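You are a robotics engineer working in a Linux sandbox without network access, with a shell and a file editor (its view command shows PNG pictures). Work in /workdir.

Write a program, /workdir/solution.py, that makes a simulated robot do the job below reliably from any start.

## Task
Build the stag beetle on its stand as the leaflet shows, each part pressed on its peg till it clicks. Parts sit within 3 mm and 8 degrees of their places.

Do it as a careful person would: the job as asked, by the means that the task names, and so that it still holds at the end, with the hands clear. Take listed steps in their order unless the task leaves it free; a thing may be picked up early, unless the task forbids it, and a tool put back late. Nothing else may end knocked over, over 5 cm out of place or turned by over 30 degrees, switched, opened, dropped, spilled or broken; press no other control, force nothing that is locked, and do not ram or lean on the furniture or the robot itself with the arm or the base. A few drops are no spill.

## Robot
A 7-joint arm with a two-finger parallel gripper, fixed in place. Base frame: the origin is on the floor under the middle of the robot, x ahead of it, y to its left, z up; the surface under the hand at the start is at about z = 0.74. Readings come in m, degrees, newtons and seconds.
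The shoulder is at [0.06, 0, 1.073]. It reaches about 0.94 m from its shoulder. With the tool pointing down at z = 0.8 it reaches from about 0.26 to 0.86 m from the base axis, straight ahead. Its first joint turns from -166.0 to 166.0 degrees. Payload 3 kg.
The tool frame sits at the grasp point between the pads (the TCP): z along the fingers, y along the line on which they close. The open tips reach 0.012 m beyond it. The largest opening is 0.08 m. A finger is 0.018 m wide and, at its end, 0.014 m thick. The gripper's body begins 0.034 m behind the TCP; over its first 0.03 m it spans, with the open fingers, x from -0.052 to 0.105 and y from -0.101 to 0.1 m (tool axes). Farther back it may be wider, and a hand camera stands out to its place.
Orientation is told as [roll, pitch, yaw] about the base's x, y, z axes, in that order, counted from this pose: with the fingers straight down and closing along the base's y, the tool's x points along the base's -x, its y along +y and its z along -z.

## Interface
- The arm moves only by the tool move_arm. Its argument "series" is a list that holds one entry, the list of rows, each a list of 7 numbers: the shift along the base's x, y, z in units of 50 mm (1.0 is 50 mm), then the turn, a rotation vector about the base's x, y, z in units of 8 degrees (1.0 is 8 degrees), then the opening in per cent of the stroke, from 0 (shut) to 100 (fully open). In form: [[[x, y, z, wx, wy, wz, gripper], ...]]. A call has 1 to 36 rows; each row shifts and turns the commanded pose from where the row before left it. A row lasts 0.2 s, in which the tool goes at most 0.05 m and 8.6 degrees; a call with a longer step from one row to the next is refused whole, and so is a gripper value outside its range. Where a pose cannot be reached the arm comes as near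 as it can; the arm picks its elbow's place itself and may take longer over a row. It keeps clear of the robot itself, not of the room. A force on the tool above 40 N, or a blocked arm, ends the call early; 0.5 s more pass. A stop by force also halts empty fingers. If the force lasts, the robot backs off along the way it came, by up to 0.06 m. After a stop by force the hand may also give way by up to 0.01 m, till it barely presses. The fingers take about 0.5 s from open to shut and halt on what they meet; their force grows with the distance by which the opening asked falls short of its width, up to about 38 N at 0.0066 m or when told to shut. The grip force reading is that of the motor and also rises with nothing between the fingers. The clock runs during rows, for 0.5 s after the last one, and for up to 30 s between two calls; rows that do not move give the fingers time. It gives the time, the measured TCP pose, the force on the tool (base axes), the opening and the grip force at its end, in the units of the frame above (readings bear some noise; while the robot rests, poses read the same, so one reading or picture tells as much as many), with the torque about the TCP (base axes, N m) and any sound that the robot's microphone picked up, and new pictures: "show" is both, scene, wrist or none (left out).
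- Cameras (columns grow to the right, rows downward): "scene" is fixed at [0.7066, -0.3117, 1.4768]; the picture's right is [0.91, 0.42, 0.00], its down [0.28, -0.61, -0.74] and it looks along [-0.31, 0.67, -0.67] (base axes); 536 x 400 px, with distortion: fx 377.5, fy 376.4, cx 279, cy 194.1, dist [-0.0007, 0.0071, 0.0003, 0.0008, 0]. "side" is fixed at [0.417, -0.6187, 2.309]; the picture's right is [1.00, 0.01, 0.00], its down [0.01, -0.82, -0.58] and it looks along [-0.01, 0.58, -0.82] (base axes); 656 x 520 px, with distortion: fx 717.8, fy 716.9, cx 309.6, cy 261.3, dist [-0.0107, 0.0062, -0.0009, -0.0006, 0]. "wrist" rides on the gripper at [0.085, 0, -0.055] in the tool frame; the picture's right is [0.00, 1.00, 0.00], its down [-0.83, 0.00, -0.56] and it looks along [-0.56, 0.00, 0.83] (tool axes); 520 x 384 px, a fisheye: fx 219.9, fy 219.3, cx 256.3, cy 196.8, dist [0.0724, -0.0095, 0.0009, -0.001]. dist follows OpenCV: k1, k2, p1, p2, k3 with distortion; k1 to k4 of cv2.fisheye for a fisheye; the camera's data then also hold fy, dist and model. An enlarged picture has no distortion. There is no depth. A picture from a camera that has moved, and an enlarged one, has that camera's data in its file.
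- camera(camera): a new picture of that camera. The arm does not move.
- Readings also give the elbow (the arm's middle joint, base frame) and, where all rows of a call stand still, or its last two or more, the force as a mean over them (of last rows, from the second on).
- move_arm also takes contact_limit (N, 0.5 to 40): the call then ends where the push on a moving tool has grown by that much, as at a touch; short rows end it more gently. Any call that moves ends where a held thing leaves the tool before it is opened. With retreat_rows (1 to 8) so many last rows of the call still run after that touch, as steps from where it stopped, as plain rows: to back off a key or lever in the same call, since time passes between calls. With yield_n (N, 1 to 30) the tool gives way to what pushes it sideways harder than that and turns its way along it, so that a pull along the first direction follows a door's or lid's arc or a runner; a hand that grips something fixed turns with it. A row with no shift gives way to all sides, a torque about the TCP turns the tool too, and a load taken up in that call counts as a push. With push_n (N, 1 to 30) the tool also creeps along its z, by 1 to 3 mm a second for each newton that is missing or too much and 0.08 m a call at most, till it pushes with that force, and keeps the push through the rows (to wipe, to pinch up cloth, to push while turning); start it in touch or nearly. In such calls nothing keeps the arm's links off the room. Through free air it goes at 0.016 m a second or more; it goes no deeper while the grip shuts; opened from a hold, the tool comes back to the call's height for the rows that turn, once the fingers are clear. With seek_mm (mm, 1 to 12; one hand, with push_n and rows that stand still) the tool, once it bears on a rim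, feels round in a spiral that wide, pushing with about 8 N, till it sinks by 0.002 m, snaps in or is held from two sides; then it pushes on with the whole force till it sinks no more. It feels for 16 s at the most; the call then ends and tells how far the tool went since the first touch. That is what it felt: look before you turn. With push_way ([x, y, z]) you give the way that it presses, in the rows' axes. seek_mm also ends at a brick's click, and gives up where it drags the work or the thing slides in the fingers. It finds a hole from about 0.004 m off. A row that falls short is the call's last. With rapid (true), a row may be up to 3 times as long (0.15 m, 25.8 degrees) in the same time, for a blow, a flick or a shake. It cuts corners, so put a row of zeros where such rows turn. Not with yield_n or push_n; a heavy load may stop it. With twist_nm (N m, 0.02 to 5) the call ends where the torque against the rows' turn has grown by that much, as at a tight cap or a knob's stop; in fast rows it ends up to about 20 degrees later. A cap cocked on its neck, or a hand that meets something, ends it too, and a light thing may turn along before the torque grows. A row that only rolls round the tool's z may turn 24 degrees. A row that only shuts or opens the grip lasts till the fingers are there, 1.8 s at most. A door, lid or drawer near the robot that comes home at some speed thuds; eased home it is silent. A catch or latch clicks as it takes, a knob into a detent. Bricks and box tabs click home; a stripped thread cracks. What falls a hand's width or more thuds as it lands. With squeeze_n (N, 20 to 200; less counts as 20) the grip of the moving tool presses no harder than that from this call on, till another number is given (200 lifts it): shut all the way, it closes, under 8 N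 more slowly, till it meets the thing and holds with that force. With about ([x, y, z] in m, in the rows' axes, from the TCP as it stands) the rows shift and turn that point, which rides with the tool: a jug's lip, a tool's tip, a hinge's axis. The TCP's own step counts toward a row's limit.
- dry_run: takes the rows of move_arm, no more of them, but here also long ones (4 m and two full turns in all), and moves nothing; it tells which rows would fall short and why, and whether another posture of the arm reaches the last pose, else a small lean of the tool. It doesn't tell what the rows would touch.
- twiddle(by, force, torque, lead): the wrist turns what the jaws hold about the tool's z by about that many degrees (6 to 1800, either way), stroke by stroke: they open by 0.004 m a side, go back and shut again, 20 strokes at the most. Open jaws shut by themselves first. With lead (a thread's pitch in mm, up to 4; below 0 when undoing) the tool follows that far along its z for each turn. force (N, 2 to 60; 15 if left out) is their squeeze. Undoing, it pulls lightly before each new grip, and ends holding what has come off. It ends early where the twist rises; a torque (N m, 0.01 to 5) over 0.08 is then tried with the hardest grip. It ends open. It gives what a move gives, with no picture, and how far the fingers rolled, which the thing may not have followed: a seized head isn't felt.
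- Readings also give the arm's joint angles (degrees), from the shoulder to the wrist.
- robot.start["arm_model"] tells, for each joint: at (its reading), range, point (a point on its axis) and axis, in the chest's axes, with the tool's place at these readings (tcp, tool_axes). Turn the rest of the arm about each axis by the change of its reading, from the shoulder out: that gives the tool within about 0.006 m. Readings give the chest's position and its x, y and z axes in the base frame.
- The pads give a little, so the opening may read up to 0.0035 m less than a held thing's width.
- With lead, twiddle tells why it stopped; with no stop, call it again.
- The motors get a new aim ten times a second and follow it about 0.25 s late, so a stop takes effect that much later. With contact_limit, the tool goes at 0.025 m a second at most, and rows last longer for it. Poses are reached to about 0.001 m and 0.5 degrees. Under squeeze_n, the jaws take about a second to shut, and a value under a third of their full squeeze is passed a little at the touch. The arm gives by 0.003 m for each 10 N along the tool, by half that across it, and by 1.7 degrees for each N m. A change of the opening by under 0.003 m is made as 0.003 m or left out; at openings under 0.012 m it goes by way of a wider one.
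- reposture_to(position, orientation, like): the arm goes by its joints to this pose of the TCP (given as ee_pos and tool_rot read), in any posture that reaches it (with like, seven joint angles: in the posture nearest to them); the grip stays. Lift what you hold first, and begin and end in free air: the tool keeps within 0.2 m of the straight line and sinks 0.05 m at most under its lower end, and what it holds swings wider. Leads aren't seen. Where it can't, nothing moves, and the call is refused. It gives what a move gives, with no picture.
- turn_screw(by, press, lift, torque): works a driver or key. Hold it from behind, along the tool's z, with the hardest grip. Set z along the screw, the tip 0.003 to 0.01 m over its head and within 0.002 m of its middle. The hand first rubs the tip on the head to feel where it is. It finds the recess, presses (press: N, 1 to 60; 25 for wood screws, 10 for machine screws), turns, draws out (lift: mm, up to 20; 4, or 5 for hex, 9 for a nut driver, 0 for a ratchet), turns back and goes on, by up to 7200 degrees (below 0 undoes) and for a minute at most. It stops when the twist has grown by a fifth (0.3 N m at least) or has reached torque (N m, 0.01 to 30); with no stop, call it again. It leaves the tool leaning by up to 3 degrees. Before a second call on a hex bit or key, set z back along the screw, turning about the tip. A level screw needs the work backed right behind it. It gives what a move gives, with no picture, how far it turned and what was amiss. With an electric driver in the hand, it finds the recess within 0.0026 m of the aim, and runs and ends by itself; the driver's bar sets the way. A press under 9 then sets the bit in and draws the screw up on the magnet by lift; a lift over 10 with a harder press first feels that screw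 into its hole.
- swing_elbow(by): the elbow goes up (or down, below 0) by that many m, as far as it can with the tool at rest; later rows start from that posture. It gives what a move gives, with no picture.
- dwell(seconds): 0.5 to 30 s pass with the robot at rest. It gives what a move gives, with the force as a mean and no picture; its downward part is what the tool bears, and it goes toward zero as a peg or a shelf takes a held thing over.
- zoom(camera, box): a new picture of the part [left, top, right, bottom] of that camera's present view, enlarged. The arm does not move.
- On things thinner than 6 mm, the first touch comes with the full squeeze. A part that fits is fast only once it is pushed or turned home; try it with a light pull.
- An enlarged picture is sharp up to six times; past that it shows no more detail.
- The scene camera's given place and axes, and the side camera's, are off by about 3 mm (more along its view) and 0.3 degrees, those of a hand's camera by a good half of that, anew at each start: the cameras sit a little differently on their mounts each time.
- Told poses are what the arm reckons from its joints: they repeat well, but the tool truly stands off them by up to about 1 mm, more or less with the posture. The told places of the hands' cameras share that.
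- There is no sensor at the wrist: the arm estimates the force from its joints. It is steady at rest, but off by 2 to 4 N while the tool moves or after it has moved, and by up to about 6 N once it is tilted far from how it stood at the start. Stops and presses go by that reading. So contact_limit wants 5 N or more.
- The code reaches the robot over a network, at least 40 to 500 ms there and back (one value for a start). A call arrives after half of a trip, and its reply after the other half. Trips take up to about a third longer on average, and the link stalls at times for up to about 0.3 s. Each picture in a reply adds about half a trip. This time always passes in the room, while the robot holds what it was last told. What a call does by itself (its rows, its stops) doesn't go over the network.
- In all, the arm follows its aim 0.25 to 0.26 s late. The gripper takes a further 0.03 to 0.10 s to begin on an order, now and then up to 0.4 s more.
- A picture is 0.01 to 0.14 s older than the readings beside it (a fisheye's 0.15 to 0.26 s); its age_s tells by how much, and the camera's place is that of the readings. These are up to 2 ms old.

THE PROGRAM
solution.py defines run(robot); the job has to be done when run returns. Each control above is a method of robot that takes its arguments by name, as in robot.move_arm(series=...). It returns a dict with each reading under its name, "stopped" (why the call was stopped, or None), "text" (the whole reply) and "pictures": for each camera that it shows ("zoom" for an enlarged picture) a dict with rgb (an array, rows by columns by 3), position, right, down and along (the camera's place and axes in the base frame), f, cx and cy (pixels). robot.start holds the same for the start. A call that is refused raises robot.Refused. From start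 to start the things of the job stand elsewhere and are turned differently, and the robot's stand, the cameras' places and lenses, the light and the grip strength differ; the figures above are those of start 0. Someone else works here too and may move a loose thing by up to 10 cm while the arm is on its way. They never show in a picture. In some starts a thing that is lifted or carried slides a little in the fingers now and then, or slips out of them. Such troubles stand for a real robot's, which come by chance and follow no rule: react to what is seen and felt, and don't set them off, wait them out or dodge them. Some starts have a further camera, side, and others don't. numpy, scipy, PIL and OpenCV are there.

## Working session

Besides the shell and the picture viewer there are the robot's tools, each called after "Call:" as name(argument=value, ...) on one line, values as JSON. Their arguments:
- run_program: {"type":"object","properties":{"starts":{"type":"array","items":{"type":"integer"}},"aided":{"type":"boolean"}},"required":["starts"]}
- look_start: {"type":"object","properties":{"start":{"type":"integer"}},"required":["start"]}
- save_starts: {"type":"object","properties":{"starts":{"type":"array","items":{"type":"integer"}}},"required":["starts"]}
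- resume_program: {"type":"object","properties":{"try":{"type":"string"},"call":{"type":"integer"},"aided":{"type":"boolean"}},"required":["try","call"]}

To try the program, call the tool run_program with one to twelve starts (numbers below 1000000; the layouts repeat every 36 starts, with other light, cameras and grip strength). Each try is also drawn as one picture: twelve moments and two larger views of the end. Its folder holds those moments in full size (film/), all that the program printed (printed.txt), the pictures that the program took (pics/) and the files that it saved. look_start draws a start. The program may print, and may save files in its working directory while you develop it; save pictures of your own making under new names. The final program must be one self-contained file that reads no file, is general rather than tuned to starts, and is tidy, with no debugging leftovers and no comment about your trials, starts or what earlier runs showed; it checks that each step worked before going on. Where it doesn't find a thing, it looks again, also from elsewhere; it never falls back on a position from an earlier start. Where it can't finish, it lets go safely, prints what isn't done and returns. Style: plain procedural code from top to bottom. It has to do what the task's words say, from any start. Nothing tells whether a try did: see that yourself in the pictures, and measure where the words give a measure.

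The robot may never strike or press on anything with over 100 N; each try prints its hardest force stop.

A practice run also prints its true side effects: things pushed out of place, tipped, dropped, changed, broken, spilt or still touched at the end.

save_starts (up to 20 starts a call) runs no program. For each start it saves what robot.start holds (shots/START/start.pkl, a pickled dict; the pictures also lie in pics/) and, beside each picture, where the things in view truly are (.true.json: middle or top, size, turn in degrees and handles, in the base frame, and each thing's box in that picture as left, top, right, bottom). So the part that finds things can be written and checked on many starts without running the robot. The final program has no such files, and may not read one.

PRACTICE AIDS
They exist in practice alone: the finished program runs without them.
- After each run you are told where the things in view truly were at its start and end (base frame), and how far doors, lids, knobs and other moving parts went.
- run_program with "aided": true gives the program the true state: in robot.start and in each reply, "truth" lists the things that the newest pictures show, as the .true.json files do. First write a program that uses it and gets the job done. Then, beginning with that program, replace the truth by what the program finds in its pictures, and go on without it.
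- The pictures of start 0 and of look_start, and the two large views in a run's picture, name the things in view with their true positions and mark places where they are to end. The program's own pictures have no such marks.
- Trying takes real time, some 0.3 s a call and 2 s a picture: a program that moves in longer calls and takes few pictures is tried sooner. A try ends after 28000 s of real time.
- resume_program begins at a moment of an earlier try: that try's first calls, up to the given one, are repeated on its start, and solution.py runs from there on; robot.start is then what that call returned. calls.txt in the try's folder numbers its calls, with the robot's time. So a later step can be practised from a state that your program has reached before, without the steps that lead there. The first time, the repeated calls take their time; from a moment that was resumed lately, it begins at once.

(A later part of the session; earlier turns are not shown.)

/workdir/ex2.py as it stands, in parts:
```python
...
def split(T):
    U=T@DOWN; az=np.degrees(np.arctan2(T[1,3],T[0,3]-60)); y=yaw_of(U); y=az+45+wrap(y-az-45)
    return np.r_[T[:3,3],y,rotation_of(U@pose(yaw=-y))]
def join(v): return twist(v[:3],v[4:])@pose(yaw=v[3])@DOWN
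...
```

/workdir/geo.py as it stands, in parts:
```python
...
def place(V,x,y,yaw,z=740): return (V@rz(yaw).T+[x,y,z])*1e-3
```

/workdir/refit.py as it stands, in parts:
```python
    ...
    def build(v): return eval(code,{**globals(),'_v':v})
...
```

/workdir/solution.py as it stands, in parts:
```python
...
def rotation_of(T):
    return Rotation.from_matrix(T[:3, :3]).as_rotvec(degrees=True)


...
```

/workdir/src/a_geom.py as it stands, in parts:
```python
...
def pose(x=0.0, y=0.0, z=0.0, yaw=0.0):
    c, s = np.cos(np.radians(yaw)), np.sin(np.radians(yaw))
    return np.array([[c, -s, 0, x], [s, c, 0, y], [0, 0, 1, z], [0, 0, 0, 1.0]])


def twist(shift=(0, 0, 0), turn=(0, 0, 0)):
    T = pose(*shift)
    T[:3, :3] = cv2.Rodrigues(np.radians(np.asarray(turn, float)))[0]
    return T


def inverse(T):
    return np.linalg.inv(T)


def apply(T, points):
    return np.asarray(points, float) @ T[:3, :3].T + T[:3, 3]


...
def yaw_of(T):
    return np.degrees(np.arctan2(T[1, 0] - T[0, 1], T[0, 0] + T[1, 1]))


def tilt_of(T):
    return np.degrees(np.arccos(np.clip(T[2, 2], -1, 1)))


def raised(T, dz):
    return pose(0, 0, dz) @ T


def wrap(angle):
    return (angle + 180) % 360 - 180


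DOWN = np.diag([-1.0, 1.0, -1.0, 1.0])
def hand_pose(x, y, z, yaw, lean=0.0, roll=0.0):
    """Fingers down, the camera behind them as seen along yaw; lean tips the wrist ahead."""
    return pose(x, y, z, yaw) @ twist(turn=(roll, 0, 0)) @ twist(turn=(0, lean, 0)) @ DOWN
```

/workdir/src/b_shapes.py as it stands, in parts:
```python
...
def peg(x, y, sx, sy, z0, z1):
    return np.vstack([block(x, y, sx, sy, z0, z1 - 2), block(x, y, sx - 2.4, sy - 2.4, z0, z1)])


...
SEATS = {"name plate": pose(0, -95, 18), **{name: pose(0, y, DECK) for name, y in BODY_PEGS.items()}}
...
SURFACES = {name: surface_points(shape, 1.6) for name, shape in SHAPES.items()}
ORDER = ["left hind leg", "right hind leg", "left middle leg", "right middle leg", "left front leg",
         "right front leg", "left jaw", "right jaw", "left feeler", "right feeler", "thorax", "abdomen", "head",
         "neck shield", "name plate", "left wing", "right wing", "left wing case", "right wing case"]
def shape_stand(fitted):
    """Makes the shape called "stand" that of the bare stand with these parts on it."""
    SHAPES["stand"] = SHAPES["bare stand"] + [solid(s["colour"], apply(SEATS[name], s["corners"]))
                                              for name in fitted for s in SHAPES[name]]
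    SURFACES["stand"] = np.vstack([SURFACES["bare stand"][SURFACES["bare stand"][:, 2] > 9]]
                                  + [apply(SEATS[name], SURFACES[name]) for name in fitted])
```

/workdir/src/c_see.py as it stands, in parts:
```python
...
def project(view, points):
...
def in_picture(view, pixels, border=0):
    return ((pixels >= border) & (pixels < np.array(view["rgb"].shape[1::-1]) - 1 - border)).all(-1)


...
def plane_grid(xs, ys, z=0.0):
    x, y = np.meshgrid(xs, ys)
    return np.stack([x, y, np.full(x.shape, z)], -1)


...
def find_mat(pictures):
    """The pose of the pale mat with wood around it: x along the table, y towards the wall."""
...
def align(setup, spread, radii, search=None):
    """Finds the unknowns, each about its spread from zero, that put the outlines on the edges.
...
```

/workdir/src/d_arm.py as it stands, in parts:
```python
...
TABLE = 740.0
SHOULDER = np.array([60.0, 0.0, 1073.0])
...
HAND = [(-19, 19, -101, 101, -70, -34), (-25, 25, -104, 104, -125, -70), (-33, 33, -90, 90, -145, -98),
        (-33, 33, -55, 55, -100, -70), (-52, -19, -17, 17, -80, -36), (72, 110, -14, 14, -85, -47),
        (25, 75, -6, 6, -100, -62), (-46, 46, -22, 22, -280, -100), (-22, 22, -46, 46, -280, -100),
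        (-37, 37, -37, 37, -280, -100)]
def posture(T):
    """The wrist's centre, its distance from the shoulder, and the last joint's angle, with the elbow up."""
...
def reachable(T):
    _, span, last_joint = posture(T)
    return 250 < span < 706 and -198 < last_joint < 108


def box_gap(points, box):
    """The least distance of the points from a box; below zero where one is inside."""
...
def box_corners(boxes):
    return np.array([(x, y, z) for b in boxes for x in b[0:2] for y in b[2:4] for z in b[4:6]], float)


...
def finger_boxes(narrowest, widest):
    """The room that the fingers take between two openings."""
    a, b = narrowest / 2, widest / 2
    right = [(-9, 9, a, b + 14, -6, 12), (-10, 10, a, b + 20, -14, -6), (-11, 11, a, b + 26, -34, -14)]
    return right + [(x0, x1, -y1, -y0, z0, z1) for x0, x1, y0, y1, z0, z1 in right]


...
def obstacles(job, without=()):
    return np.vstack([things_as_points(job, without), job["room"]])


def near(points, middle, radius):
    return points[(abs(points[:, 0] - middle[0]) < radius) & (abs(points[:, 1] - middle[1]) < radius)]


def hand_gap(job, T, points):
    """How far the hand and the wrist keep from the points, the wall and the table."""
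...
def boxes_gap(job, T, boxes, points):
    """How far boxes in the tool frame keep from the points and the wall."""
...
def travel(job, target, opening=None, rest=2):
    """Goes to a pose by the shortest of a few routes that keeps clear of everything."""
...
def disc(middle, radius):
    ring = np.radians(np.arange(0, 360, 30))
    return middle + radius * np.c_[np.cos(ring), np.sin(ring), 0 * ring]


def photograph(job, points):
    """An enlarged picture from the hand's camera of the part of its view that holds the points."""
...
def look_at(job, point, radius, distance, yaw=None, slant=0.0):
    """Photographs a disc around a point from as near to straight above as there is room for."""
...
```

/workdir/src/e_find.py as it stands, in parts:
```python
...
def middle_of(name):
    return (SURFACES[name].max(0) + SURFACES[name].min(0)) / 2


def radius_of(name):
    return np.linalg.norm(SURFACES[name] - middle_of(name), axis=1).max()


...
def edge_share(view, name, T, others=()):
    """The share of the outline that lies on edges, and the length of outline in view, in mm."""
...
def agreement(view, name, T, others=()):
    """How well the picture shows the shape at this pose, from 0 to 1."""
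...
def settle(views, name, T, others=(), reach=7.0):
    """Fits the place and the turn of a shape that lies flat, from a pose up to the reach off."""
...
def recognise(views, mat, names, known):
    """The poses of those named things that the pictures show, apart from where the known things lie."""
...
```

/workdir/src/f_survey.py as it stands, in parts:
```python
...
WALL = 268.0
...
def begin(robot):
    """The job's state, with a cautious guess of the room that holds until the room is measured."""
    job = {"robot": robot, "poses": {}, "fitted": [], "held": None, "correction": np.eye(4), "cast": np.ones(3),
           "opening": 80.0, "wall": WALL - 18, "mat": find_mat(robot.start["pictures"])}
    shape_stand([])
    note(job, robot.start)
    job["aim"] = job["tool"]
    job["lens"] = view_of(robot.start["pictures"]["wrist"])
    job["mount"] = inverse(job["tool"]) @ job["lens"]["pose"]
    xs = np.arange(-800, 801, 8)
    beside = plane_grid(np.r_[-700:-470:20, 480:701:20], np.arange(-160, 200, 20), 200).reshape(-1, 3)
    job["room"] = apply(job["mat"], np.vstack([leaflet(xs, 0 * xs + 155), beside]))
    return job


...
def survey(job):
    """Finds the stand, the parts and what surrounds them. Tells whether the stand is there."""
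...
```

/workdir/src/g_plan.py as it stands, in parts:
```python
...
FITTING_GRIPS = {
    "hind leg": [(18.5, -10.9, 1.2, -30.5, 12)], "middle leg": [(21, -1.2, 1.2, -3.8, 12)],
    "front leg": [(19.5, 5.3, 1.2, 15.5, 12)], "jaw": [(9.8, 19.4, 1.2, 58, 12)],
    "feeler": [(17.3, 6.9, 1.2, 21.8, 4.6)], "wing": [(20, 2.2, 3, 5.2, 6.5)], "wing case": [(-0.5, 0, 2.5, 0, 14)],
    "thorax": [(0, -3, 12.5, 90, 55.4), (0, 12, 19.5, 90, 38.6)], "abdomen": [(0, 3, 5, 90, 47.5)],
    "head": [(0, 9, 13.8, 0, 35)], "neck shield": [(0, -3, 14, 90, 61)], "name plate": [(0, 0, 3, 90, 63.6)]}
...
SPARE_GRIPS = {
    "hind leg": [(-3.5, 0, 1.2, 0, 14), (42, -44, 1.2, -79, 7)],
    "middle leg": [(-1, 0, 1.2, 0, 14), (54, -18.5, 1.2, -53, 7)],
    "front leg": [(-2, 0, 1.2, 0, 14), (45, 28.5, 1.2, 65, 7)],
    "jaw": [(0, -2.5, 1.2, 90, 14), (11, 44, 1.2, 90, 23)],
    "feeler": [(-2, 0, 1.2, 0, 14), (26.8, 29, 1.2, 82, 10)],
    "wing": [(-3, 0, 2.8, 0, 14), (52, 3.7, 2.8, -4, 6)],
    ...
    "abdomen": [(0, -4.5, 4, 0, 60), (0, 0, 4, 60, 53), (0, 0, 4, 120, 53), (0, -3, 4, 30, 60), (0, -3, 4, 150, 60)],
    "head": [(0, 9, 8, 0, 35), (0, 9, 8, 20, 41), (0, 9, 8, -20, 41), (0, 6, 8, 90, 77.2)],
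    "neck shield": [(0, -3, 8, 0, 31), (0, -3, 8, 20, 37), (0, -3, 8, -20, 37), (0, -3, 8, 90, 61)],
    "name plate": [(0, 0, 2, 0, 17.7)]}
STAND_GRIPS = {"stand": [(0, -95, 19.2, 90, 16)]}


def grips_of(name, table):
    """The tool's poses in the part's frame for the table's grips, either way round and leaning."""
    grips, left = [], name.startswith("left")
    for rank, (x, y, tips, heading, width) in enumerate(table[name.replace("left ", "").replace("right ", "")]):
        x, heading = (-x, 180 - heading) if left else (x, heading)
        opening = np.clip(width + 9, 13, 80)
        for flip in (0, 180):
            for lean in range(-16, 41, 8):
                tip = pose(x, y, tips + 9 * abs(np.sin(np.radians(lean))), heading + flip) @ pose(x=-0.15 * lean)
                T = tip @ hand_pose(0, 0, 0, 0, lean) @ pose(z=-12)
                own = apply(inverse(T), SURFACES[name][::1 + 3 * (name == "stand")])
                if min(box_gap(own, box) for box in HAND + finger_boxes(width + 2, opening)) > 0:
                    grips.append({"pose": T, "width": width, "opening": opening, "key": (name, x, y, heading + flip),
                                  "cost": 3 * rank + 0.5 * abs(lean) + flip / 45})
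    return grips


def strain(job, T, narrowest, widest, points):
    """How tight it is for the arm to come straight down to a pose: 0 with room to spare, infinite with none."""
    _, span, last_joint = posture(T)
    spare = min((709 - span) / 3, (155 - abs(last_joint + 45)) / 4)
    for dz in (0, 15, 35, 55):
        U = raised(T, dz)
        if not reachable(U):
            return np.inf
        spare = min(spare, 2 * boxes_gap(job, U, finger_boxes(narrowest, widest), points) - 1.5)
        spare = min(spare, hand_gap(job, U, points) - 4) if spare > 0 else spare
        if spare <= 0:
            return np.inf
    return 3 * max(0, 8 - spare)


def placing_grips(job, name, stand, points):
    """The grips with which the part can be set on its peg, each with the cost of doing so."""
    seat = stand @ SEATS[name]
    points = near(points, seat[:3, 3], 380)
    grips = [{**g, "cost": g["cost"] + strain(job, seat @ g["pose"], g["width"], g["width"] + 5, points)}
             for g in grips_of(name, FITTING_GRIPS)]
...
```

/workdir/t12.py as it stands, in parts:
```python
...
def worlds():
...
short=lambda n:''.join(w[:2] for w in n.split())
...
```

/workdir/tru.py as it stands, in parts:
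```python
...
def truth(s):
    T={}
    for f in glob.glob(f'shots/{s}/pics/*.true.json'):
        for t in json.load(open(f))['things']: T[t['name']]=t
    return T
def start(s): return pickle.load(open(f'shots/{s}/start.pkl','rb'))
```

```bash
cd /workdir; python3 - <<'EOF'
import re
s=open('src/f_survey.py').read()
s=s.replace('''"opening": 80.0, "wall": WALL - 18, "mat": find_mat(robot.start["pictures"])}''','''"opening": 80.0, "wall": WALL - 18, "mat": find_mat(robot.start["pictures"]), "failed": [], "lost": set(),
           "pulled": 0.0}''')
open('src/f_survey.py','w').write(s)

s=open('src/g_plan.py').read()
s=s.replace('"feeler": [(17.3, 6.9, 1.2, 21.8, 4.6)], "wing": [(20, 2.2, 3, 5.2, 6.5)]','"feeler": [(0.3, 0, 6.5, 0, 14)], "wing": [(20, 2.2, 3, 5.2, 6.5)]')
s=s.replace('"feeler": [(-2, 0, 1.2, 0, 14), (26.8, 29, 1.2, 82, 10)]','"feeler": [(17.3, 6.9, 1.2, 21.8, 4.6), (26.8, 29, 1.2, 82, 10)]')
s=s.replace('(0, 9, 8, 20, 41), (0, 9, 8, -20, 41)','(0, 9, 8, 20, 47), (0, 9, 8, -20, 47)')
a=s.index('STAND_GRIPS'); 
s=s[:a]+'''STAND_GRIPS = {"stand": [(0, -95, 19.2, 90, 16)]}
# Spots on a part's top on which the shut fingertips can press; the first lies over the socket.
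TOUCHES = {
    "hind leg": [(-1, 0, 11), (21.6, -12.7, 12.2), (44, -54, 8)],
    "middle leg": [(-1, 0, 11), (23.7, -1.4, 12), (58, -24, 8)],
    "front leg": [(-1, 0, 11), (20.4, 5.5, 12.7), (48, 35, 8.3)],
    "jaw": [(0, -1, 11), (15, 30, 11.8)], "feeler": [(0, 0, 11), (26.3, 29, 6.4)],
    "wing": [(-1, 0, 11), (70, -18, 1.8), (96, -21, 1.8), (48, -21, 1.8)], "wing case": [(-1, 0, 11), (58, 8, 16)],
    "thorax": [(0, 13, 38.7)], "abdomen": [(0, -3, 22)], "head": [(0, 4, 24)], "neck shield": [(0, -3, 27)],
    "name plate": [(0, 0, 15.2), (-22, 0, 15.2), (22, 0, 15.2)]}
# The parts that are held beside their sockets or too loosely to be pressed: the height at which they're let go.
LET_GO = {"hind leg": 1.0, "middle leg": 1.0, "front leg": 1.0, "jaw": 1.0, "wing": 1.0, "feeler": 4.0}


def kind_of(name):
    return name.replace("left ", "").replace("right ", "")


def grips_of(name, table):
    """The tool's poses in the part's frame for the table's grips, either way round and leaning."""
    grips, left = [], name.startswith("left")
    for rank, (x, y, tips, heading, width) in enumerate(table[kind_of(name)]):
        x, heading = (-x, 180 - heading) if left else (x, heading)
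        opening = np.clip(width + 9, 13, 80)
        for flip in (0, 180):
            for lean in range(-16, 41, 8):
                tip = pose(x, y, tips + 9 * abs(np.sin(np.radians(lean))), heading + flip) @ pose(x=-0.15 * lean)
                T = tip @ hand_pose(0, 0, 0, 0, lean) @ pose(z=-12)
                own = apply(inverse(T), SURFACES[name][::1 + 3 * (name == "stand")])
                if min(box_gap(own, box) for box in HAND + finger_boxes(width + 2, opening)) > 0:
                    grips.append({"pose": T, "width": width, "opening": opening, "key": (name, x, y, heading + flip),
                                  "cost": 3 * rank + 0.5 * abs(lean) + flip / 45})
    return grips


def touches_of(name, spots):
    """Like grips, the tool's poses at which the shut fingertips or their lower edge lie on the spots."""
    touches, sign = [], -1 if name.startswith("left") else 1
    for x, y, z in spots:
        for heading in range(0, 360, 15):
            for lean in (-20, -10, 0, 12, 26, 40):
                T = hand_pose(sign * x, y, z, heading, lean) @ pose(9 * np.sign(lean), 0, -12)
                own = apply(inverse(T), SURFACES[name])
                over = -min(box_gap(own, box) for box in [(-9, 9, -14, 14, -34, 12)] + finger_boxes(0, 0)[1:3])
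                if over < 0.8:
                    touches.append({"pose": T, "width": 0, "opening": 0, "key": (name, x, y, heading // 90),
                                    "cost": abs(lean) + 8 * max(over, 0)})
    return touches


def strain(job, T, narrowest, widest, points):
    """How tight it is for the arm to come straight down to a pose: 0 with room to spare, infinite with none."""
    _, span, last_joint = posture(T)
    spare = min((709 - span) / 3, (155 - abs(last_joint + 45)) / 4)
    fingers = finger_boxes(narrowest, widest)
    beside = points[points[:, 2] > apply(T, box_corners(fingers))[:, 2].min() + (1.0 if widest == 0 else -0.7)]
    for dz in (0, 15, 35, 55):
        U = raised(T, dz)
        if not reachable(U):
            return np.inf
        spare = min(spare, 2 * boxes_gap(job, U, fingers, beside) - 1.5)
        spare = min(spare, hand_gap(job, U, points) - 4) if spare > 0 else spare
        if spare <= 0:
            return np.inf
    return 3 * max(0, 8 - spare)


def placing_grips(job, name, stand, points):
    """The grips with which the part can be set on its peg, with the cost of doing so, the cheapest first."""
    seat = raised(stand @ SEATS[name], LET_GO.get(kind_of(name), 0))
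    points = near(points, seat[:3, 3], 380)
    grips = [{**g, "cost": g["cost"] + strain(job, seat @ g["pose"], g["width"], g["width"] + 5, points)}
             for g in grips_of(name, FITTING_GRIPS)]
    return sorted((g for g in grips if np.isfinite(g["cost"])), key=lambda g: g["cost"])


def best_grip(job, name, T, grips, points, ends=()):
    """The cheapest of the grips for which there is room with the thing at this pose and the end poses, or None."""
    points = near(points, T[:3, 3], 450)
    best, least = None, np.inf
    for grip in sorted(grips, key=lambda g: g["cost"]):
        cost = grip["cost"] + job["failed"].count(grip["key"]) * 25
        for U in (T, *ends):
            if cost < least:
                cost += strain(job, U @ grip["pose"], grip["width"], grip["opening"], points)
        if cost < least:
            best, least = grip, cost
    return best


def lifting_grip(job, name, T, grips, points):
    """The best grip, unless something hangs over the part."""
    body = apply(T, SURFACES[name][::5])
    above = near(points[points[:, 2] > T[2, 3] + 28], body.mean(0), 90)
    if len(above) and KDTree(above[:, :2]).query(body[:, :2])[0].min() < 2:
        return None
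    return best_grip(job, name, T, grips, points)


def all_grips(name):
    return grips_of(name, SPARE_GRIPS) + grips_of(name, FITTING_GRIPS)


def beetle_points(job, name):
    """Points on the parts that go on the stand before this one."""
    return np.vstack([np.zeros((0, 3))] + [apply(job["poses"]["stand"] @ SEATS[part], SURFACES[part][::3])
                                           for part in ORDER[:ORDER.index(name)]])


def free_spot(job, name, T, grip, next_grips):
    """A pose on the mat to which the grip can take the part from T, and where one of the next grips works."""
    mat, middle, points = job["mat"], middle_of(name) * (1, 1, 0), obstacles(job, [name])
    later = np.vstack([points, beetle_points(job, name)])
    taken = apply(inverse(mat), later)
    ground = np.zeros((500, 1100), np.uint8)
    ground[95:405, 125:975] = 1
    ground[(taken[:, 1] + 250).astype(int).clip(0, 499), (taken[:, 0] + 550).astype(int).clip(0, 1099)] = 0
    room = cv2.distanceTransform(ground, cv2.DIST_L2, 3)
    places = plane_grid(np.arange(-400, 401, 20), np.arange(-130, 131, 20)).reshape(-1, 3)
    far = np.linalg.norm(apply(mat, places) - SHOULDER, axis=1)
    way = np.linalg.norm(apply(mat, places) - apply(T, middle), axis=1)
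    spots = []
    for turn in range(-180, 180, 20):
        U = pose(yaw=yaw_of(T) - yaw_of(mat) + turn) @ pose(*-middle)
        x, y, _ = np.moveaxis((places[:, None] + apply(U, SURFACES[name][::12]) + (550, 250, 0)).astype(int), -1, 0)
        gap = room[y, x].min(1)
        cost = way / 15 + abs(turn) / 15 + np.maximum(30 - gap, 0) + np.maximum(far - 720, 0) / 4
        spots += [(c, mat @ pose(*place) @ U) for c, place in zip(cost[gap > 8], places[gap > 8])]
    spots = [U for _, U in sorted(spots, key=lambda spot: spot[0]) if reachable(U @ grip["pose"])
             and any(reachable(U @ g["pose"]) for g in next_grips[:4])]
    for U in spots[:60] + spots[60::12]:
        if strain(job, U @ grip["pose"], grip["width"], grip["opening"], points) < 15 and any(
                strain(job, U @ g["pose"], g["width"], g["opening"], later) < 15 for g in next_grips[:4]):
            return U
    return None


def free_drag(job, name, T, next_grips):
    """A touch and a pose to which it can drag the part, where one of the next grips works; or None."""
    mat, points = job["mat"], near(obstacles(job, [name]), T[:3, 3], 520)
    later, body = np.vstack([points, beetle_points(job, name)]), apply(T, SURFACES[name][::4])
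    touches = [t for t in touches_of(name, TOUCHES[kind_of(name)])
               if np.isfinite(strain(job, T @ t["pose"], 0, 0, points))]
    low = KDTree(np.vstack([points[points[:, 2] < body[:, 2].max() + 3, :2], (0, 0)]))
    needed = min(5, low.query(body[:, :2])[0].min() - 0.5)
    ways = [mat[:3, :3] @ pose(yaw=angle)[:3, 1] for angle in (180, 150, 210, 120, 240, 90, 270, 60, 300, 30, 330, 0)]
    rim = np.maximum(abs(apply(inverse(mat), body)[:, :2]).max(0), (428, 158))
    for length in range(10, 201, 10) if touches else ():
        ways = [way for way in ways if low.query((body + length * way)[:, :2])[0].min() > needed
                and (abs(apply(inverse(mat), body + length * way)[:, :2]) <= rim).all()]
        for way in ways:
            path = [pose(*way * length * share) @ T for share in (1, 0.66, 0.33)]
            grip = lifting_grip(job, name, path[0], next_grips, later)
            if grip and strain(job, path[0] @ grip["pose"], grip["width"], grip["opening"], later) < 9:
                touch = best_grip(job, name, T, touches, points, path)
                if touch:
                    return touch, path[0]
    return None
'''
open('src/g_plan.py','w').write(s)
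EOF
cat > src/h_build.py <<'EOF'


# ---------------------------------------------------------------- looking closely

def around(job, name, T):
    """The other things near enough to hide a thing or to show behind it."""
    middle = apply(T, middle_of(name))
    return [(other, U) for other, U in job["poses"].items() if other != name and other not in job["lost"]
            and np.linalg.norm(apply(U, middle_of(other)) - middle) < radius_of(name) + radius_of(other) + 30]


def refit(views, name, T, others, pivot, spread, search=None):
    """Fits a pose by shifts along and turns about the pivot's axes, each about its spread."""
    scale = views[-1]["f"] / np.linalg.norm((pivot - views[-1]["pose"])[:3, 3])

    def moved(x):
        return pivot @ twist(x[:3], x[3:]) @ inverse(pivot) @ T

    return moved(align(lambda x: [(v, name, moved(x), [*others, *v["fingers"]]) for v in views], spread,
                       [max(2, round(mm * scale)) for mm in (1.4, 1.0, 0.7, 0.5, 0.5)], search))


def look_over(job, point):
    """Brings the poses of the things around a point up to date, and looks there for those that are missing."""
    view = look_at(job, np.r_[point[:2], job["mat"][2, 3]], 160, 290)
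    if not view:
        return
    for name, T in list(job["poses"].items()):
        if in_picture(view, project(view, apply(T, SURFACES[name][::20]))).mean() > 0.9:
            others = around(job, name, T)
            T = settle([view], name, T, others, 5)
            if agreement(view, name, T, others + view["fingers"]) > 0.45:
                job["poses"][name] = T
                job["lost"].discard(name)
            else:
                job["lost"].add(name)
    known = {name: T for name, T in job["poses"].items() if name not in job["lost"]}
    missing = [name for name in ["stand"] + ORDER if name not in [*known, *job["fitted"], job["held"]]]
    found = recognise([view], job["mat"], missing, known)
    job["poses"].update(found)
    job["lost"] -= set(found)


def find(job, name):
    """Makes sure that the thing's pose is known, searching from where it was last seen outwards."""
    last = apply(job["poses"][name], middle_of(name)) if name in job["poses"] else job["tool"][:3, 3]
    places = apply(job["mat"], plane_grid(np.arange(-425, 426, 170), (-80, 80)).reshape(-1, 3))
    for point in [last] * (name in job["poses"]) + sorted(places, key=lambda p: np.linalg.norm(p - last)):
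        if name in job["poses"] and name not in job["lost"]:
            break
        look_over(job, point)
    return name in job["poses"] and name not in job["lost"]


# ---------------------------------------------------------------- handling things on the table

def close_in(job, name, grip):
    """Comes down to just above a grip or a touch, and measures the thing's pose on the way."""
    views, points = [], obstacles(job, [name])
    for height, search in ((55, (7, 7, 0, 0, 0, 7)), (16, None)):
        T = job["poses"][name]
        target = T @ grip["pose"]
        if not (move(job, [raised(target, height)], rest=2, contact_limit=8) if views
                else travel(job, raised(target, height), grip["opening"])):
            return False
        views.append(photograph(job, near(apply(T, SURFACES[name]), target[:3, 3], 70)))
        others = around(job, name, T)
        T = refit(views, name, T, others, T @ pose(*middle_of(name)), (3, 3, 1, 0.02, 0.02, 3), search)
        if agreement(views[-1], name, T, others + views[-1]["fingers"]) < 0.35:
            job["lost"].add(name)
            return False
        job["poses"][name] = T
        if not np.isfinite(strain(job, T @ grip["pose"], grip["width"], grip["opening"], points)):
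            return False
    return True


def rise(job, height=50, opening=None):
    """Opens the fingers as told, and goes straight up."""
    if opening is not None:
        move(job, [], opening, rest=1)
    return move(job, [raised(job["aim"], height)])


def back_off(job, name, grip):
    """Leaves a thing after a grip or a touch went wrong, and looks over its surroundings."""
    rise(job, opening=max(grip["opening"], job["width"]))
    if name not in job["lost"]:
        job["failed"].append(grip["key"])
    look_over(job, apply(job["poses"][name], middle_of(name)))


def take_hold(job, name, grip):
    """Shuts the fingers on a thing. Tells whether they hold it."""
    if close_in(job, name, grip):
        target = job["poses"][name] @ grip["pose"]
        move(job, [raised(target, 13), target], step=4, rest=1, contact_limit=8)
        if job["tool"][2, 3] - target[2, 3] < 2.2:
            move(job, [], 0, rest=1)
            if abs(job["width"] + 1 - grip["width"]) < 2.5 + 0.12 * grip["width"]:
                return True
    back_off(job, name, grip)
    return False


def still_held(job):
    """Tells whether the fingers still hold the part; if not, notes that it has to be sought below them."""
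    if job["held"] and job["width"] < 1.5:
        T = job["tool"] @ job["in hand"]
        job["poses"][job["held"]] = pose(*T[:2, 3], job["mat"][2, 3], yaw_of(T))
        job["lost"].add(job["held"])
        job["held"] = None
    return job["held"] is not None


def pick_up(job, name, grip):
    if not take_hold(job, name, grip):
        return False
    job["held"], job["grip"], job["source"] = name, grip, job["poses"].pop(name)
    job["in hand"] = inverse(job["tool"]) @ job["source"]
    rise(job, 30)
    return still_held(job)


def lay_down(job, spot):
    """Lays the held part on the mat at this pose."""
    name, grip = job["held"], job["grip"]
    target = spot @ grip["pose"]
    lowest = apply(target @ job["in hand"], SURFACES[name])[:, 2].min() - spot[2, 3]
    if travel(job, raised(target, 25 - min(lowest, 0))):
        move(job, [target], step=4, rest=1, contact_limit=6)
        if still_held(job):
            job["poses"][name], job["held"] = spot, None
            rise(job, opening=grip["opening"])
    still_held(job)


def drag(job, name, touch, goal):
    """Draws a part along the mat under the shut fingertips."""
    shift = pose(*(goal - job["poses"][name])[:3, 3])
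    if close_in(job, name, touch):
        target = job["poses"][name] @ touch["pose"]
        move(job, [raised(target, 13), raised(target, 2)], step=4, contact_limit=8)
        if job["tool"][2, 3] - target[2, 3] < 5:
            move(job, [raised(target, -3.5)], step=2, rest=1)
            move(job, [shift @ job["aim"]], step=5, rest=2, contact_limit=18)
            job["poses"][name] = pose(*(job["tool"] - target)[:2, 3]) @ job["poses"][name]
            rise(job)
            return
    back_off(job, name, touch)


def relocate(job, name, next_grips):
    """Takes a part to where one of the next grips will work. Tells whether there was a way to try."""
    T, points = job["poses"][name], obstacles(job, [name])
    grip = lifting_grip(job, name, T, all_grips(name), points)
    flat = kind_of(name) in ("wing", "wing case")
    plan = free_drag(job, name, T, next_grips) if flat or not grip else None
    spot = free_spot(job, name, T, grip, next_grips) if grip and not plan else None
    if spot is not None:
        if pick_up(job, name, grip):
            lay_down(job, spot)
        return True
    plan = plan or free_drag(job, name, T, next_grips if grip else all_grips(name))
    if plan:
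        drag(job, name, *plan)
    return bool(plan)


def slide_stand(job, distance):
    """Pulls the stand away from the wall by the name plate's peg, or pushes it back, if the way is free."""
    stand, points = job["poses"]["stand"], obstacles(job, ["stand"])
    path = [pose(*-d * job["mat"][:3, 1]) @ stand for d in np.linspace(0, distance, 7)[1:]]
    tree = KDTree(near(points, stand[:3, 3], 300))
    body = np.vstack([SURFACES["stand"], SURFACES["bare stand"]])[::3]
    if any(tree.query(apply(T, body), distance_upper_bound=4)[0].min() < 4 for T in path):
        return
    grip = best_grip(job, "stand", stand, grips_of("stand", STAND_GRIPS), points, path[1::2])
    if grip and take_hold(job, "stand", grip):
        before = job["tool"]
        move(job, [path[-1] @ inverse(stand) @ job["aim"]], step=4, rest=2, contact_limit=18)
        job["poses"]["stand"] = pose(*(job["tool"] - before)[:2, 3]) @ job["poses"]["stand"]
        job["pulled"] += (before - job["tool"])[:3, 3] @ job["mat"][:3, 1]
        rise(job, opening=grip["opening"])


def make_room(job):
    """Keeps the stand far enough from the leaflet for the hand, and in the end within 40 mm of where it was."""
    waiting = [name for name in ORDER[4:10] + ["head"] if name not in job["fitted"]]
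    if not waiting and job["pulled"] > 42 and "name plate" not in job["fitted"]:
        slide_stand(job, 36 - job["pulled"])
    for distance in range(0, 71 - int(job["pulled"]), 10):
        stand = pose(*-distance * job["mat"][:3, 1]) @ job["poses"]["stand"]
        if all(any(g["cost"] < (20 if distance else 26) for g in placing_grips(job, name, stand, job["room"]))
               for name in waiting):
            if distance:
                slide_stand(job, distance)
            break


def clear_way(job, name):
    """Moves one of the parts that this part would shut in from its place. Tells whether it tried to."""
    stand = job["poses"]["stand"]
    placed = apply(stand @ SEATS[name], SURFACES[name])
    tree, reach = KDTree(placed[:, :2]), ORDER.index(name) + 1
    for other in [part for part in ORDER[reach:] if part in job["poses"] and part not in job["lost"]]:
        T = job["poses"][other]
        if tree.query(apply(T, SURFACES[other][::10])[:, :2])[0].min() < 110:
            now = obstacles(job, [name, other] + ORDER[reach:ORDER.index(other)])
            later, grips = np.vstack([now, placed]), all_grips(other)
            if not lifting_grip(job, other, T, grips, later) and lifting_grip(job, other, T, grips, now):
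                if relocate(job, other, placing_grips(job, other, stand, job["room"]) or grips):
                    return True
    return False


# ---------------------------------------------------------------- fitting parts

def sight(job, name, views, radius):
    """Measures how the part lies in the hand, and where the stand is. Tells whether both are seen."""
    stand, held = job["poses"]["stand"], job["tool"] @ job["in hand"]
    seat, pads = stand @ SEATS[name], job["tool"] @ pose(z=6)
    view = photograph(job, np.vstack([disc(apply(held, (0, 0, 8)), radius), disc(seat[:3, 3], radius)]))
    scene = [("stand", stand), *view["fingers"]]
    fits = [refit([view], name, held, scene[:1], pads, (1, 1, 0.03, 0.1, 0.1, 2), (1.5, 1.5, 0, 0, 0, 2))]
    if edge_share(view, name, fits[0], scene)[0] < 0.6:
        fits.append(refit([view], name, held, scene[:1], pads, (4, 1, 2, 1, 10, 2), (7, 1, 4, 0, 20, 2)))
    shares = [edge_share(view, name, T, scene)[0] for T in fits]
    held = fits[-1] if shares[-1] > shares[0] + 0.12 else fits[0]
    job["in hand"] = inverse(job["tool"]) @ held
    views.append({**view, "fingers": view["fingers"] + [(name, held)]})
    first = len(views) == 1
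    stand = refit(views[-2:], "stand", stand, [], seat, (2, 2, 0.05 if first else 0.5, 0.02, 0.02, 1),
                  (6, 6, 0, 0, 0, 3) if first else None)
    if edge_share(view, "stand", stand, views[-1]["fingers"])[0] < 0.35:
        job["lost"].add("stand")
        return False
    job["poses"]["stand"] = stand
    return max(shares) > 0.35


def seated_tool(job, name):
    return job["poses"]["stand"] @ SEATS[name] @ inverse(job["in hand"])


def lower_onto_peg(job, name):
    """Carries the held part to its peg and lowers it half way onto it. Tells whether it sits on the peg."""
    views = []
    if not (travel(job, raised(seated_tool(job, name), 45)) and sight(job, name, views, 55)):
        return False
    for _ in range(3):
        target = seated_tool(job, name)
        points = near(obstacles(job), target[:3, 3], 380)
        if not np.isfinite(strain(job, raised(target, 9), job["width"], job["width"], points)):
            return False
        if not (move(job, [raised(target, 13)], rest=2, contact_limit=8) and sight(job, name, views, 36)):
            return False
        target = seated_tool(job, name)
        for height in (11.5, 10.5, 4):
            lag = (job["aim"] - job["tool"])[:3, 3].clip(-1, 1)
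            move(job, [pose(*lag) @ raised(target, height)], step=2, rest=2, contact_limit=6)
        if not still_held(job):
            return False
        if sight(job, name, views[-1:], 36):
            x, y, z = (inverse(job["poses"]["stand"] @ SEATS[name]) @ job["tool"] @ job["in hand"])[:3, 3]
            if np.hypot(x, y) < 2 and z < 5.6:
                return True
        views = views[:1]
        move(job, [raised(job["aim"], 22)], rest=2)
    return False


def press(job, seated):
    """Pushes straight down beyond a tool pose, harder each time, till there is a click."""
    for depth in (4, 7, 10, 12.5):
        moved = move(job, [raised(seated, -depth)], step=1.5, rest=1, contact_limit=30)
        if job["clicked"] or not moved:
            break
    clicked = job["clicked"]
    move(job, [raised(seated, 0.3)], rest=1)
    return clicked or job["clicked"]


def press_with_fingertips(job, name):
    """Presses a part that sits loosely on its peg home. Tells whether it clicked."""
    seat, yaw = job["poses"]["stand"] @ SEATS[name], yaw_of(job["aim"] @ DOWN)
    touches = [{**t, "cost": t["cost"] + abs(wrap(yaw_of(seat @ t["pose"] @ DOWN) - yaw)) / 15}
               for t in touches_of(name, TOUCHES[kind_of(name)][:1])]
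    for _ in range(3):
        touch = best_grip(job, name, seat, touches, obstacles(job, [name]))
        if not touch:
            break
        target = seat @ touch["pose"]
        if travel(job, raised(target, 24), 0, rest=1) and move(job, [raised(target, 9)], contact_limit=8):
            clicked = press(job, target)
            rise(job, 24)
            if clicked:
                return True
        job["failed"].append(touch["key"])
    return False


def set_in_place(job, name):
    """Puts the held part on its peg and presses it home. Tells whether it clicked."""
    if not lower_onto_peg(job, name):
        return False
    sunk = (job["tool"] - seated_tool(job, name))[2, 3]
    if kind_of(name) in LET_GO:
        move(job, [raised(job["aim"], min(LET_GO[kind_of(name)] - sunk, 0))], step=1, rest=1, contact_limit=6)
        clicked = job["clicked"]
    else:
        clicked = press(job, raised(job["tool"], -sunk))
    job["held"] = None
    job["poses"][name] = raised(job["poses"]["stand"] @ SEATS[name], 0 if clicked else 2)
    rise(job, 32, job["grip"]["width"] + 5)
    if clicked or press_with_fingertips(job, name):
        del job["poses"][name]
        job["fitted"].append(name)
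        shape_stand(job["fitted"])
        return True
    job["lost"].add(name)
    return False


def put_back(job):
    """Lays a part that couldn't be fitted back on the mat."""
    if still_held(job):
        rise(job, 25)
        lay_down(job, job["source"])


def work_on(job, name):
    """Takes the next step towards fitting a part. Tells whether there was one."""
    if not (find(job, "stand") and find(job, name)):
        return False
    make_room(job)
    if job["lost"] & {"stand", name} or clear_way(job, name):
        return True
    points = obstacles(job, [name])
    grips = placing_grips(job, name, job["poses"]["stand"], points)
    grip = lifting_grip(job, name, job["poses"][name], grips, points)
    if not grip:
        return bool(grips) and relocate(job, name, grips)
    if pick_up(job, name, grip) and not set_in_place(job, name):
        put_back(job)
    return job["held"] is None


def withdraw(job):
    """Takes the open hand up and away from the beetle."""
    put_back(job)
    x, y, _ = apply(job["mat"], (0, -170, 0))
    above = hand_pose(x, y, TABLE + 260, np.degrees(np.arctan2(y, x)) + 45)
    if job["held"] is None:
        rise(job, 40)
        travel(job, above, 80)


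def run(robot):
    job = begin(robot)
    try:
        if survey(job) or survey(job):
            for name in ORDER:
                for _ in range(10):
                    if name in job["fitted"] or not work_on(job, name):
                        break
                if name not in job["fitted"]:
                    break
        withdraw(job)
    except robot.Refused as refusal:
        print("The robot refused a call:", refusal)
    left = [name for name in ORDER if name not in job["fitted"]]
    print("Not fitted: " + ", ".join(left) if left else "The beetle is built.")
EOF
cat > t14.py <<'EOF'
exec(open('t12.py').read().split("if __name__")[0])
# planner simulation with ideal handling
LINE=[]
def take_hold(job,name,grip): job['tool']=job['aim']=job['poses'][name]@grip['pose']; return True
def move(job,targets,*a,**k):
    if targets: job['tool']=job['aim']=targets[-1]
    return True
def pick_up(job,name,grip):
    T=job['poses'][name]; c=grip['cost']+strain(job,T@grip['pose'],grip['width'],grip['opening'],obstacles(job,[name]))
    if c>38: LINE.append(f'{short(name)} c{c:.0f}')
    job['held']=name; job['grip']=grip; job['source']=job['poses'].pop(name); return True
def lay_down(job,spot): LINE.append(short(job['held'])+' st'); job['poses'][job['held']]=spot; job['held']=None
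def drag(job,name,touch,goal): LINE.append(f"{short(name)} dr{np.linalg.norm((goal-job['poses'][name])[:3,3]):.0f}/{touch['cost']:.0f}"); job['poses'][name]=goal
def set_in_place(job,name):
    if kind_of(name) in LET_GO:
        seat=job['poses']['stand']@SEATS[name]; t=best_grip(job,name,seat,touches_of(name,TOUCHES[kind_of(name)][:1]),obstacles(job))
        if not t or t['cost']>13: LINE.append(f"{short(name)} press {t and t['cost']}")
    job['held']=None; job['fitted'].append(name); shape_stand(job['fitted']); return True
def find(job,name): return name in job['poses']
for s,job in worlds():
    if len(sys.argv)>1 and str(s) not in sys.argv[1:]: continue
    t=time.time(); job.update(failed=[],lost=set(),pulled=0.,fitted=[],held=None); shape_stand([]); LINE.clear(); mat=job['mat']; pulled=0
    for n in ORDER:
        for _ in range(6):
            ok=n in job['fitted'] or work_on(job,n)
            if abs(job['pulled']-pulled)>1: pulled=job['pulled']; LINE.append(f'pull {pulled:.0f} at {short(n)}')
            if not ok or n in job['fitted']: break
        if n not in job['fitted']:
            if n in job['poses']:
                T=job['poses'].pop(n); LINE.append(f"FAIL {short(n)} {len(placing_grips(job,n,job['poses']['stand'],obstacles(job)))} {apply(inverse(mat)@T,middle_of(n))[:2].round()} {yaw_of(inverse(mat)@T):.0f} d{np.linalg.norm((apply(T,middle_of(n))-SHOULDER)[:2]):.0f}")
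            job['fitted'].append(n); shape_stand(job['fitted'])
    print(s,f'{time.time()-t:.0f}s',' | '.join(LINE),flush=True)
EOF
timeout 550 python3 t14.py 14 16 24 0 7 12
```

```text
14 49s pull 20 at lehile | lefrle st | rifrle st | nesh dr20/10 | lewi dr70/0 | riwi dr50/0 | lewica c39
16 50s pull 40 at lehile | lefrle st | lefe st | rife st | lewi dr70/0 | riwi dr70/0 | lewica dr80/12
24 51s pull 40 at lehile | lefrle st | FAIL lefe 0 [-274.  115.] 26 d730 | lewi dr70/0 | riwi dr60/0 | lewica dr90/40 | riwica dr20/0
0 50s nesh dr30/20 | lewi dr70/0 | riwi dr80/20 | lewica dr20/0
7 30s pull 10 at lehile | lefrle st | rifrle st | leja st | napl st | lewi dr70/0
12 23s FAIL napl 0 [444. -78.] 170 d518 | lewi dr70/0
```

```bash
cd /workdir; cat > t15.py <<'EOF'
exec(open('t12.py').read().split("if __name__")[0])
def why(job,n,stand):
    seat=raised(stand@SEATS[n],LET_GO.get(kind_of(n),0)); pts=obstacles(job,ORDER)
    for g in grips_of(n,FITTING_GRIPS):
        T=seat@g['pose']; w,span,q=posture(T); f=finger_boxes(g['width'],g['width']+5); b=pts[pts[:,2]>apply(T,box_corners(f))[:,2].min()-.7]
        print(n,g['key'][3],f"cost{g['cost']:.0f} tilt{tilt_of(T@DOWN):.0f} span{span:.0f} q{q:.0f} fing{boxes_gap(job,T,f,b):.1f} hand{hand_gap(job,T,pts):.1f} room{hand_gap(job,T,job['room']):.1f}")
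for s,job in worlds():
    if s==24:
        job['poses']['stand']=pose(*-40*job['mat'][:3,1])@job['poses']['stand']; shape_stand(ORDER[:8]); why(job,'left feeler',job['poses']['stand'])
    if s==12:
        shape_stand(ORDER[:14]); why(job,'name plate',job['poses']['stand']); print(job['poses']['stand'][:3,3],yaw_of(job['poses']['stand']))
EOF
python3 t15.py
```

```text
left feeler 180 cost8 tilt16 span554 q-92 fing0.5 hand8.5 room8.5
left feeler 180 cost4 tilt8 span556 q-85 fing0.5 hand7.8 room7.8
left feeler 180 cost0 tilt0 span561 q-78 fing-0.3 hand6.7 room6.7
left feeler 180 cost4 tilt8 span567 q-72 fing0.4 hand5.4 room5.4
left feeler 180 cost8 tilt16 span576 q-67 fing0.4 hand3.9 room3.9
left feeler 180 cost12 tilt24 span585 q-63 fing0.7 hand2.5 room2.5
left feeler 180 cost16 tilt32 span596 q-60 fing1.3 hand0.2 room0.2
left feeler 180 cost20 tilt40 span608 q-58 fing1.1 hand-2.1 room-2.1
left feeler 360 cost12 tilt16 span576 q113 fing0.4 hand3.9 room3.9
left feeler 360 cost8 tilt8 span567 q108 fing0.4 hand5.4 room5.4
left feeler 360 cost4 tilt0 span561 q102 fing-0.3 hand6.7 room6.7
left feeler 360 cost8 tilt8 span556 q95 fing0.5 hand7.8 room7.8
left feeler 360 cost12 tilt16 span554 q88 fing0.5 hand8.5 room8.5
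left feeler 360 cost16 tilt24 span553 q81 fing0.5 hand9.7 room9.7
left feeler 360 cost20 tilt32 span554 q75 fing0.5 hand10.4 room10.4
left feeler 360 cost24 tilt40 span557 q69 fing0.5 hand10.1 room11.3
name plate 90 cost8 tilt16 span203 q6 fing16.2 hand23.2 room35.0
name plate 90 cost4 tilt8 span216 q7 fing14.3 hand18.2 room35.0
name plate 90 cost0 tilt0 span235 q6 fing11.0 hand11.0 room35.0
name plate 90 cost4 tilt8 span259 q5 fing8.9 hand4.8 room35.0
name plate 90 cost8 tilt16 span287 q4 fing6.9 hand-1.6 room35.0
name plate 90 cost12 tilt24 span317 q3 fing5.1 hand-7.5 room35.0
name plate 90 cost16 tilt32 span348 q3 fing3.9 hand-13.3 room35.0
name plate 90 cost20 tilt40 span380 q3 fing3.1 hand-16.3 room33.1
name plate 270 cost12 tilt16 span287 q-176 fing6.9 hand-12.3 room35.0
name plate 270 cost8 tilt8 span259 q-175 fing8.9 hand-3.9 room35.0
name plate 270 cost4 tilt0 span235 q-174 fing11.0 hand6.8 room35.0
name plate 270 cost8 tilt8 span216 q-173 fing14.3 hand18.2 room35.0
name plate 270 cost12 tilt16 span203 q-174 fing16.2 hand23.2 room35.0
name plate 270 cost16 tilt24 span200 q-162 fing17.9 hand26.6 room35.0
name plate 270 cost20 tilt32 span243 q-76 fing17.7 hand26.1 room35.0
name plate 270 cost24 tilt40 span248 q-13 fing17.0 hand25.5 room33.1
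[453.  66. 740.] -85.0
```

```bash
cd /workdir; python3 - <<'EOF'
s=open('src/g_plan.py').read()
s=s.replace('(0.3, 0, 6.5, 0, 14)','(0.3, 0, 7, 0, 14)').replace('"feeler": 4.0','"feeler": 4.3')
s=s.replace('seat = raised(stand @ SEATS[name], LET_GO.get(kind_of(name), 0))','seat = raised(stand @ SEATS[name], LET_GO.get(kind_of(name), 0) + 1.5)')
s=s.replace('g["width"], g["width"] + 5, points','g["width"], g["width"] + 4, points')
open('src/g_plan.py','w').write(s)
s=open('src/h_build.py').read()
s=s.replace('(11.5, 10.5, 4)','(11.5, 10.5, 4.3)').replace('z < 5.6','z < 6').replace('job["grip"]["width"] + 5','job["grip"]["width"] + 4')
open('src/h_build.py','w').write(s)
s=open('src/d_arm.py').read()
s=s.replace('250 < span < 706','208 < span < 706')
open('src/d_arm.py','w').write(s)
EOF
cat > dev_log.py <<'EOF'


import pickle, time as _time, sys as _sys, traceback as _tb
_LOG = open("trace.txt", "w"); _FITS = []; _J = {}; _T0 = _time.time()
def dlog(*a):
    print(*a, file=_LOG, flush=True)
def _r(a, n=1):
    return np.round(np.asarray(a, float), n).tolist()
class Spy:
    def __init__(self, robot):
        self._r = robot; self.start = robot.start; self.Refused = robot.Refused; self.n = _J.get("n", 0); self.truth = {}
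    def __getattr__(self, name):
        def call(**kw):
            r = getattr(self._r, name)(**kw); self.n += 1
            f = _sys._getframe(1); chain = []
            while f and len(chain) < 4 and f.f_code.co_name != "run":
                if f.f_code.co_name not in ("move", "wrapped", "<listcomp>"): chain.append(f.f_code.co_name)
                f = f.f_back
            s = f"#{self.n} {'' if name == 'move_arm' else name} {'<'.join(chain[:2])}"
            if "series" in kw: s += f" r{len(kw['series'][0])}" + "".join(f" {k[:1]}{v}" for k, v in kw.items() if k != "series")
            if "ee_pos" in r and name != "zoom":
                s += f" t{r['t']:.0f} p{_r(np.array(r['ee_pos']) * 1e3)} F{_r(r.get('mean force', r['wrist_force']), 0)} w{r['grip_width'] * 1e3:.1f}"
                if "travel" in chain: s += f" q{[int(q) for q in r['joint angles']]}"
            if r.get("heard"): s += f" HEARD {r['heard']}"
            if r["stopped"]: s += f" STOP {str(r['stopped'])[:70]}"
            if "out of reach" in r["text"]: s += " OUTOFREACH"
            for p in r.get("pictures", {}).values(): p["n"] = self.n
            for t in r.get("truth", []):
                now = (*np.round(np.array(t["centre"]) * 1e3).astype(int).tolist(), int(t["yaw"]), t["tilt"]); old = self.truth.get(t["name"], now)
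                if np.abs(np.subtract(now, old)).max() > 1: s += f" [{t['name']} {now}]"
                if np.abs(np.subtract(now, old)).max() > 1 or t["name"] not in self.truth: self.truth[t["name"]] = now
            dlog(s.replace(", ", ","))
            return r
        return call
def _light(v):
    return {k: x for k, x in v.items() if k not in ("rgb", "soft")}
def _wrap(fname, after=None, before=None):
    f = globals()[fname]
    def wrapped(*a, **k):
        if before: before(*a, **k)
        out = f(*a, **k)
        if after: after(out, *a, **k)
        return out
    globals()[fname] = wrapped
def _refit(out, views, name, T, others, pivot, spread, search=None):
    D = inverse(pivot) @ out @ inverse(T) @ pivot
    _FITS.append(([_light(v) for v in views], name, T, others, pivot, spread, search, out, list(_J["job"]["fitted"])))
    dlog(f"    fit{len(_FITS) - 1} {name} {_r(D[:3, 3], 2)} {_r(rotation_of(D))} share {edge_share(views[-1], name, out, [*others, *views[-1]['fingers']])[0]:.2f}".replace(", ", ","))
def _work(job, name):
    _J["job"] = job
    dlog(f"== {name} real{_time.time() - _T0:.0f}s lost{sorted(job['lost'])} call{job['robot'].n}")
    pickle.dump({**job, "robot": None, "n": job["robot"].n}, open(f"job{job['robot'].n}.pkl", "wb")) if SAVE else 0
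    pickle.dump(_FITS, open("fits.pkl", "wb"))
def _gr(job, name, grip, *a):
    _J["job"] = job; U = grip["pose"] @ DOWN
    dlog(f"  {_sys._getframe(2).f_code.co_name}: {name} {grip['key'][1:]} lean{rotation_of(pose(yaw=-yaw_of(U)) @ U)[1]:.0f} cost{grip['cost']:.0f} at{_r(apply(inverse(job['mat']), apply(job['poses'][name], middle_of(name))), 0)}")
def _sight(out, job, name, views, radius):
    D = inverse(job["poses"]["stand"] @ SEATS[name]) @ job["tool"] @ job["in hand"]; G = job["in hand"] @ job["grip"]["pose"]
    dlog(f"    sight {out} rel{_r(D[:3, 3])}{_r(rotation_of(D))} grip{_r(G[:3, 3])}{_r(rotation_of(G))}".replace(", ", ","))
SAVE = True
_wrap("refit", _refit); _wrap("work_on", before=_work); _wrap("close_in", before=_gr); _wrap("sight", _sight)
_wrap("survey", lambda out, job: dlog("survey", out, [n for n in ORDER if n not in job["poses"]], "table", _r(job["mat"][2, 3], 2), "corr", _r(job["correction"][:3, 3]), _r(rotation_of(job["correction"]), 2)))
_wrap("look_over", lambda out, job, p: dlog("  look_over lost", sorted(job["lost"])))
_wrap("travel", lambda out, job, *a, **k: out or dlog("  TRAVEL FAILED"))
_wrap("lower_onto_peg", lambda out, *a: out or dlog("  LOWER FAILED"))
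_wrap("set_in_place", lambda out, *a: out or dlog("  SET FAILED"))
_wrap("take_hold", lambda out, *a: out or dlog("  HOLD FAILED"))
_wrap("relocate", lambda out, job, name, g: dlog("  relocate", name, out))
RESUME = None
if RESUME:
    _J.update(pickle.load(open(RESUME, "rb")))
    def begin(robot):
        job = {**_J, "robot": robot}; shape_stand(job["fitted"]); return job
    def survey(job):
        return True
_run = run
def run(robot):
    try:
        _run(Spy(robot))
    except Exception:
        dlog(_tb.format_exc()); print(_tb.format_exc()[-600:])
    pickle.dump(_FITS, open("fits.pkl", "wb")); dlog(f"end real{_time.time() - _T0:.0f}s")
EOF
cat > build.sh <<'EOF'
#!/bin/bash
# build.sh final | dev [resume.pkl]
cd /workdir
if [ "$1" = final ]; then cat src/[a-z]_*.py > solution.py; else cat src/[a-z]_*.py dev_log.py > solution.py; fi
if [ -n "$2" ]; then sed -i "s|^RESUME = None|RESUME = '/workdir/$2'|" solution.py; fi
python3 -m py_compile solution.py
EOF
chmod +x build.sh; ./build.sh dev
```

```text
(no output)
```

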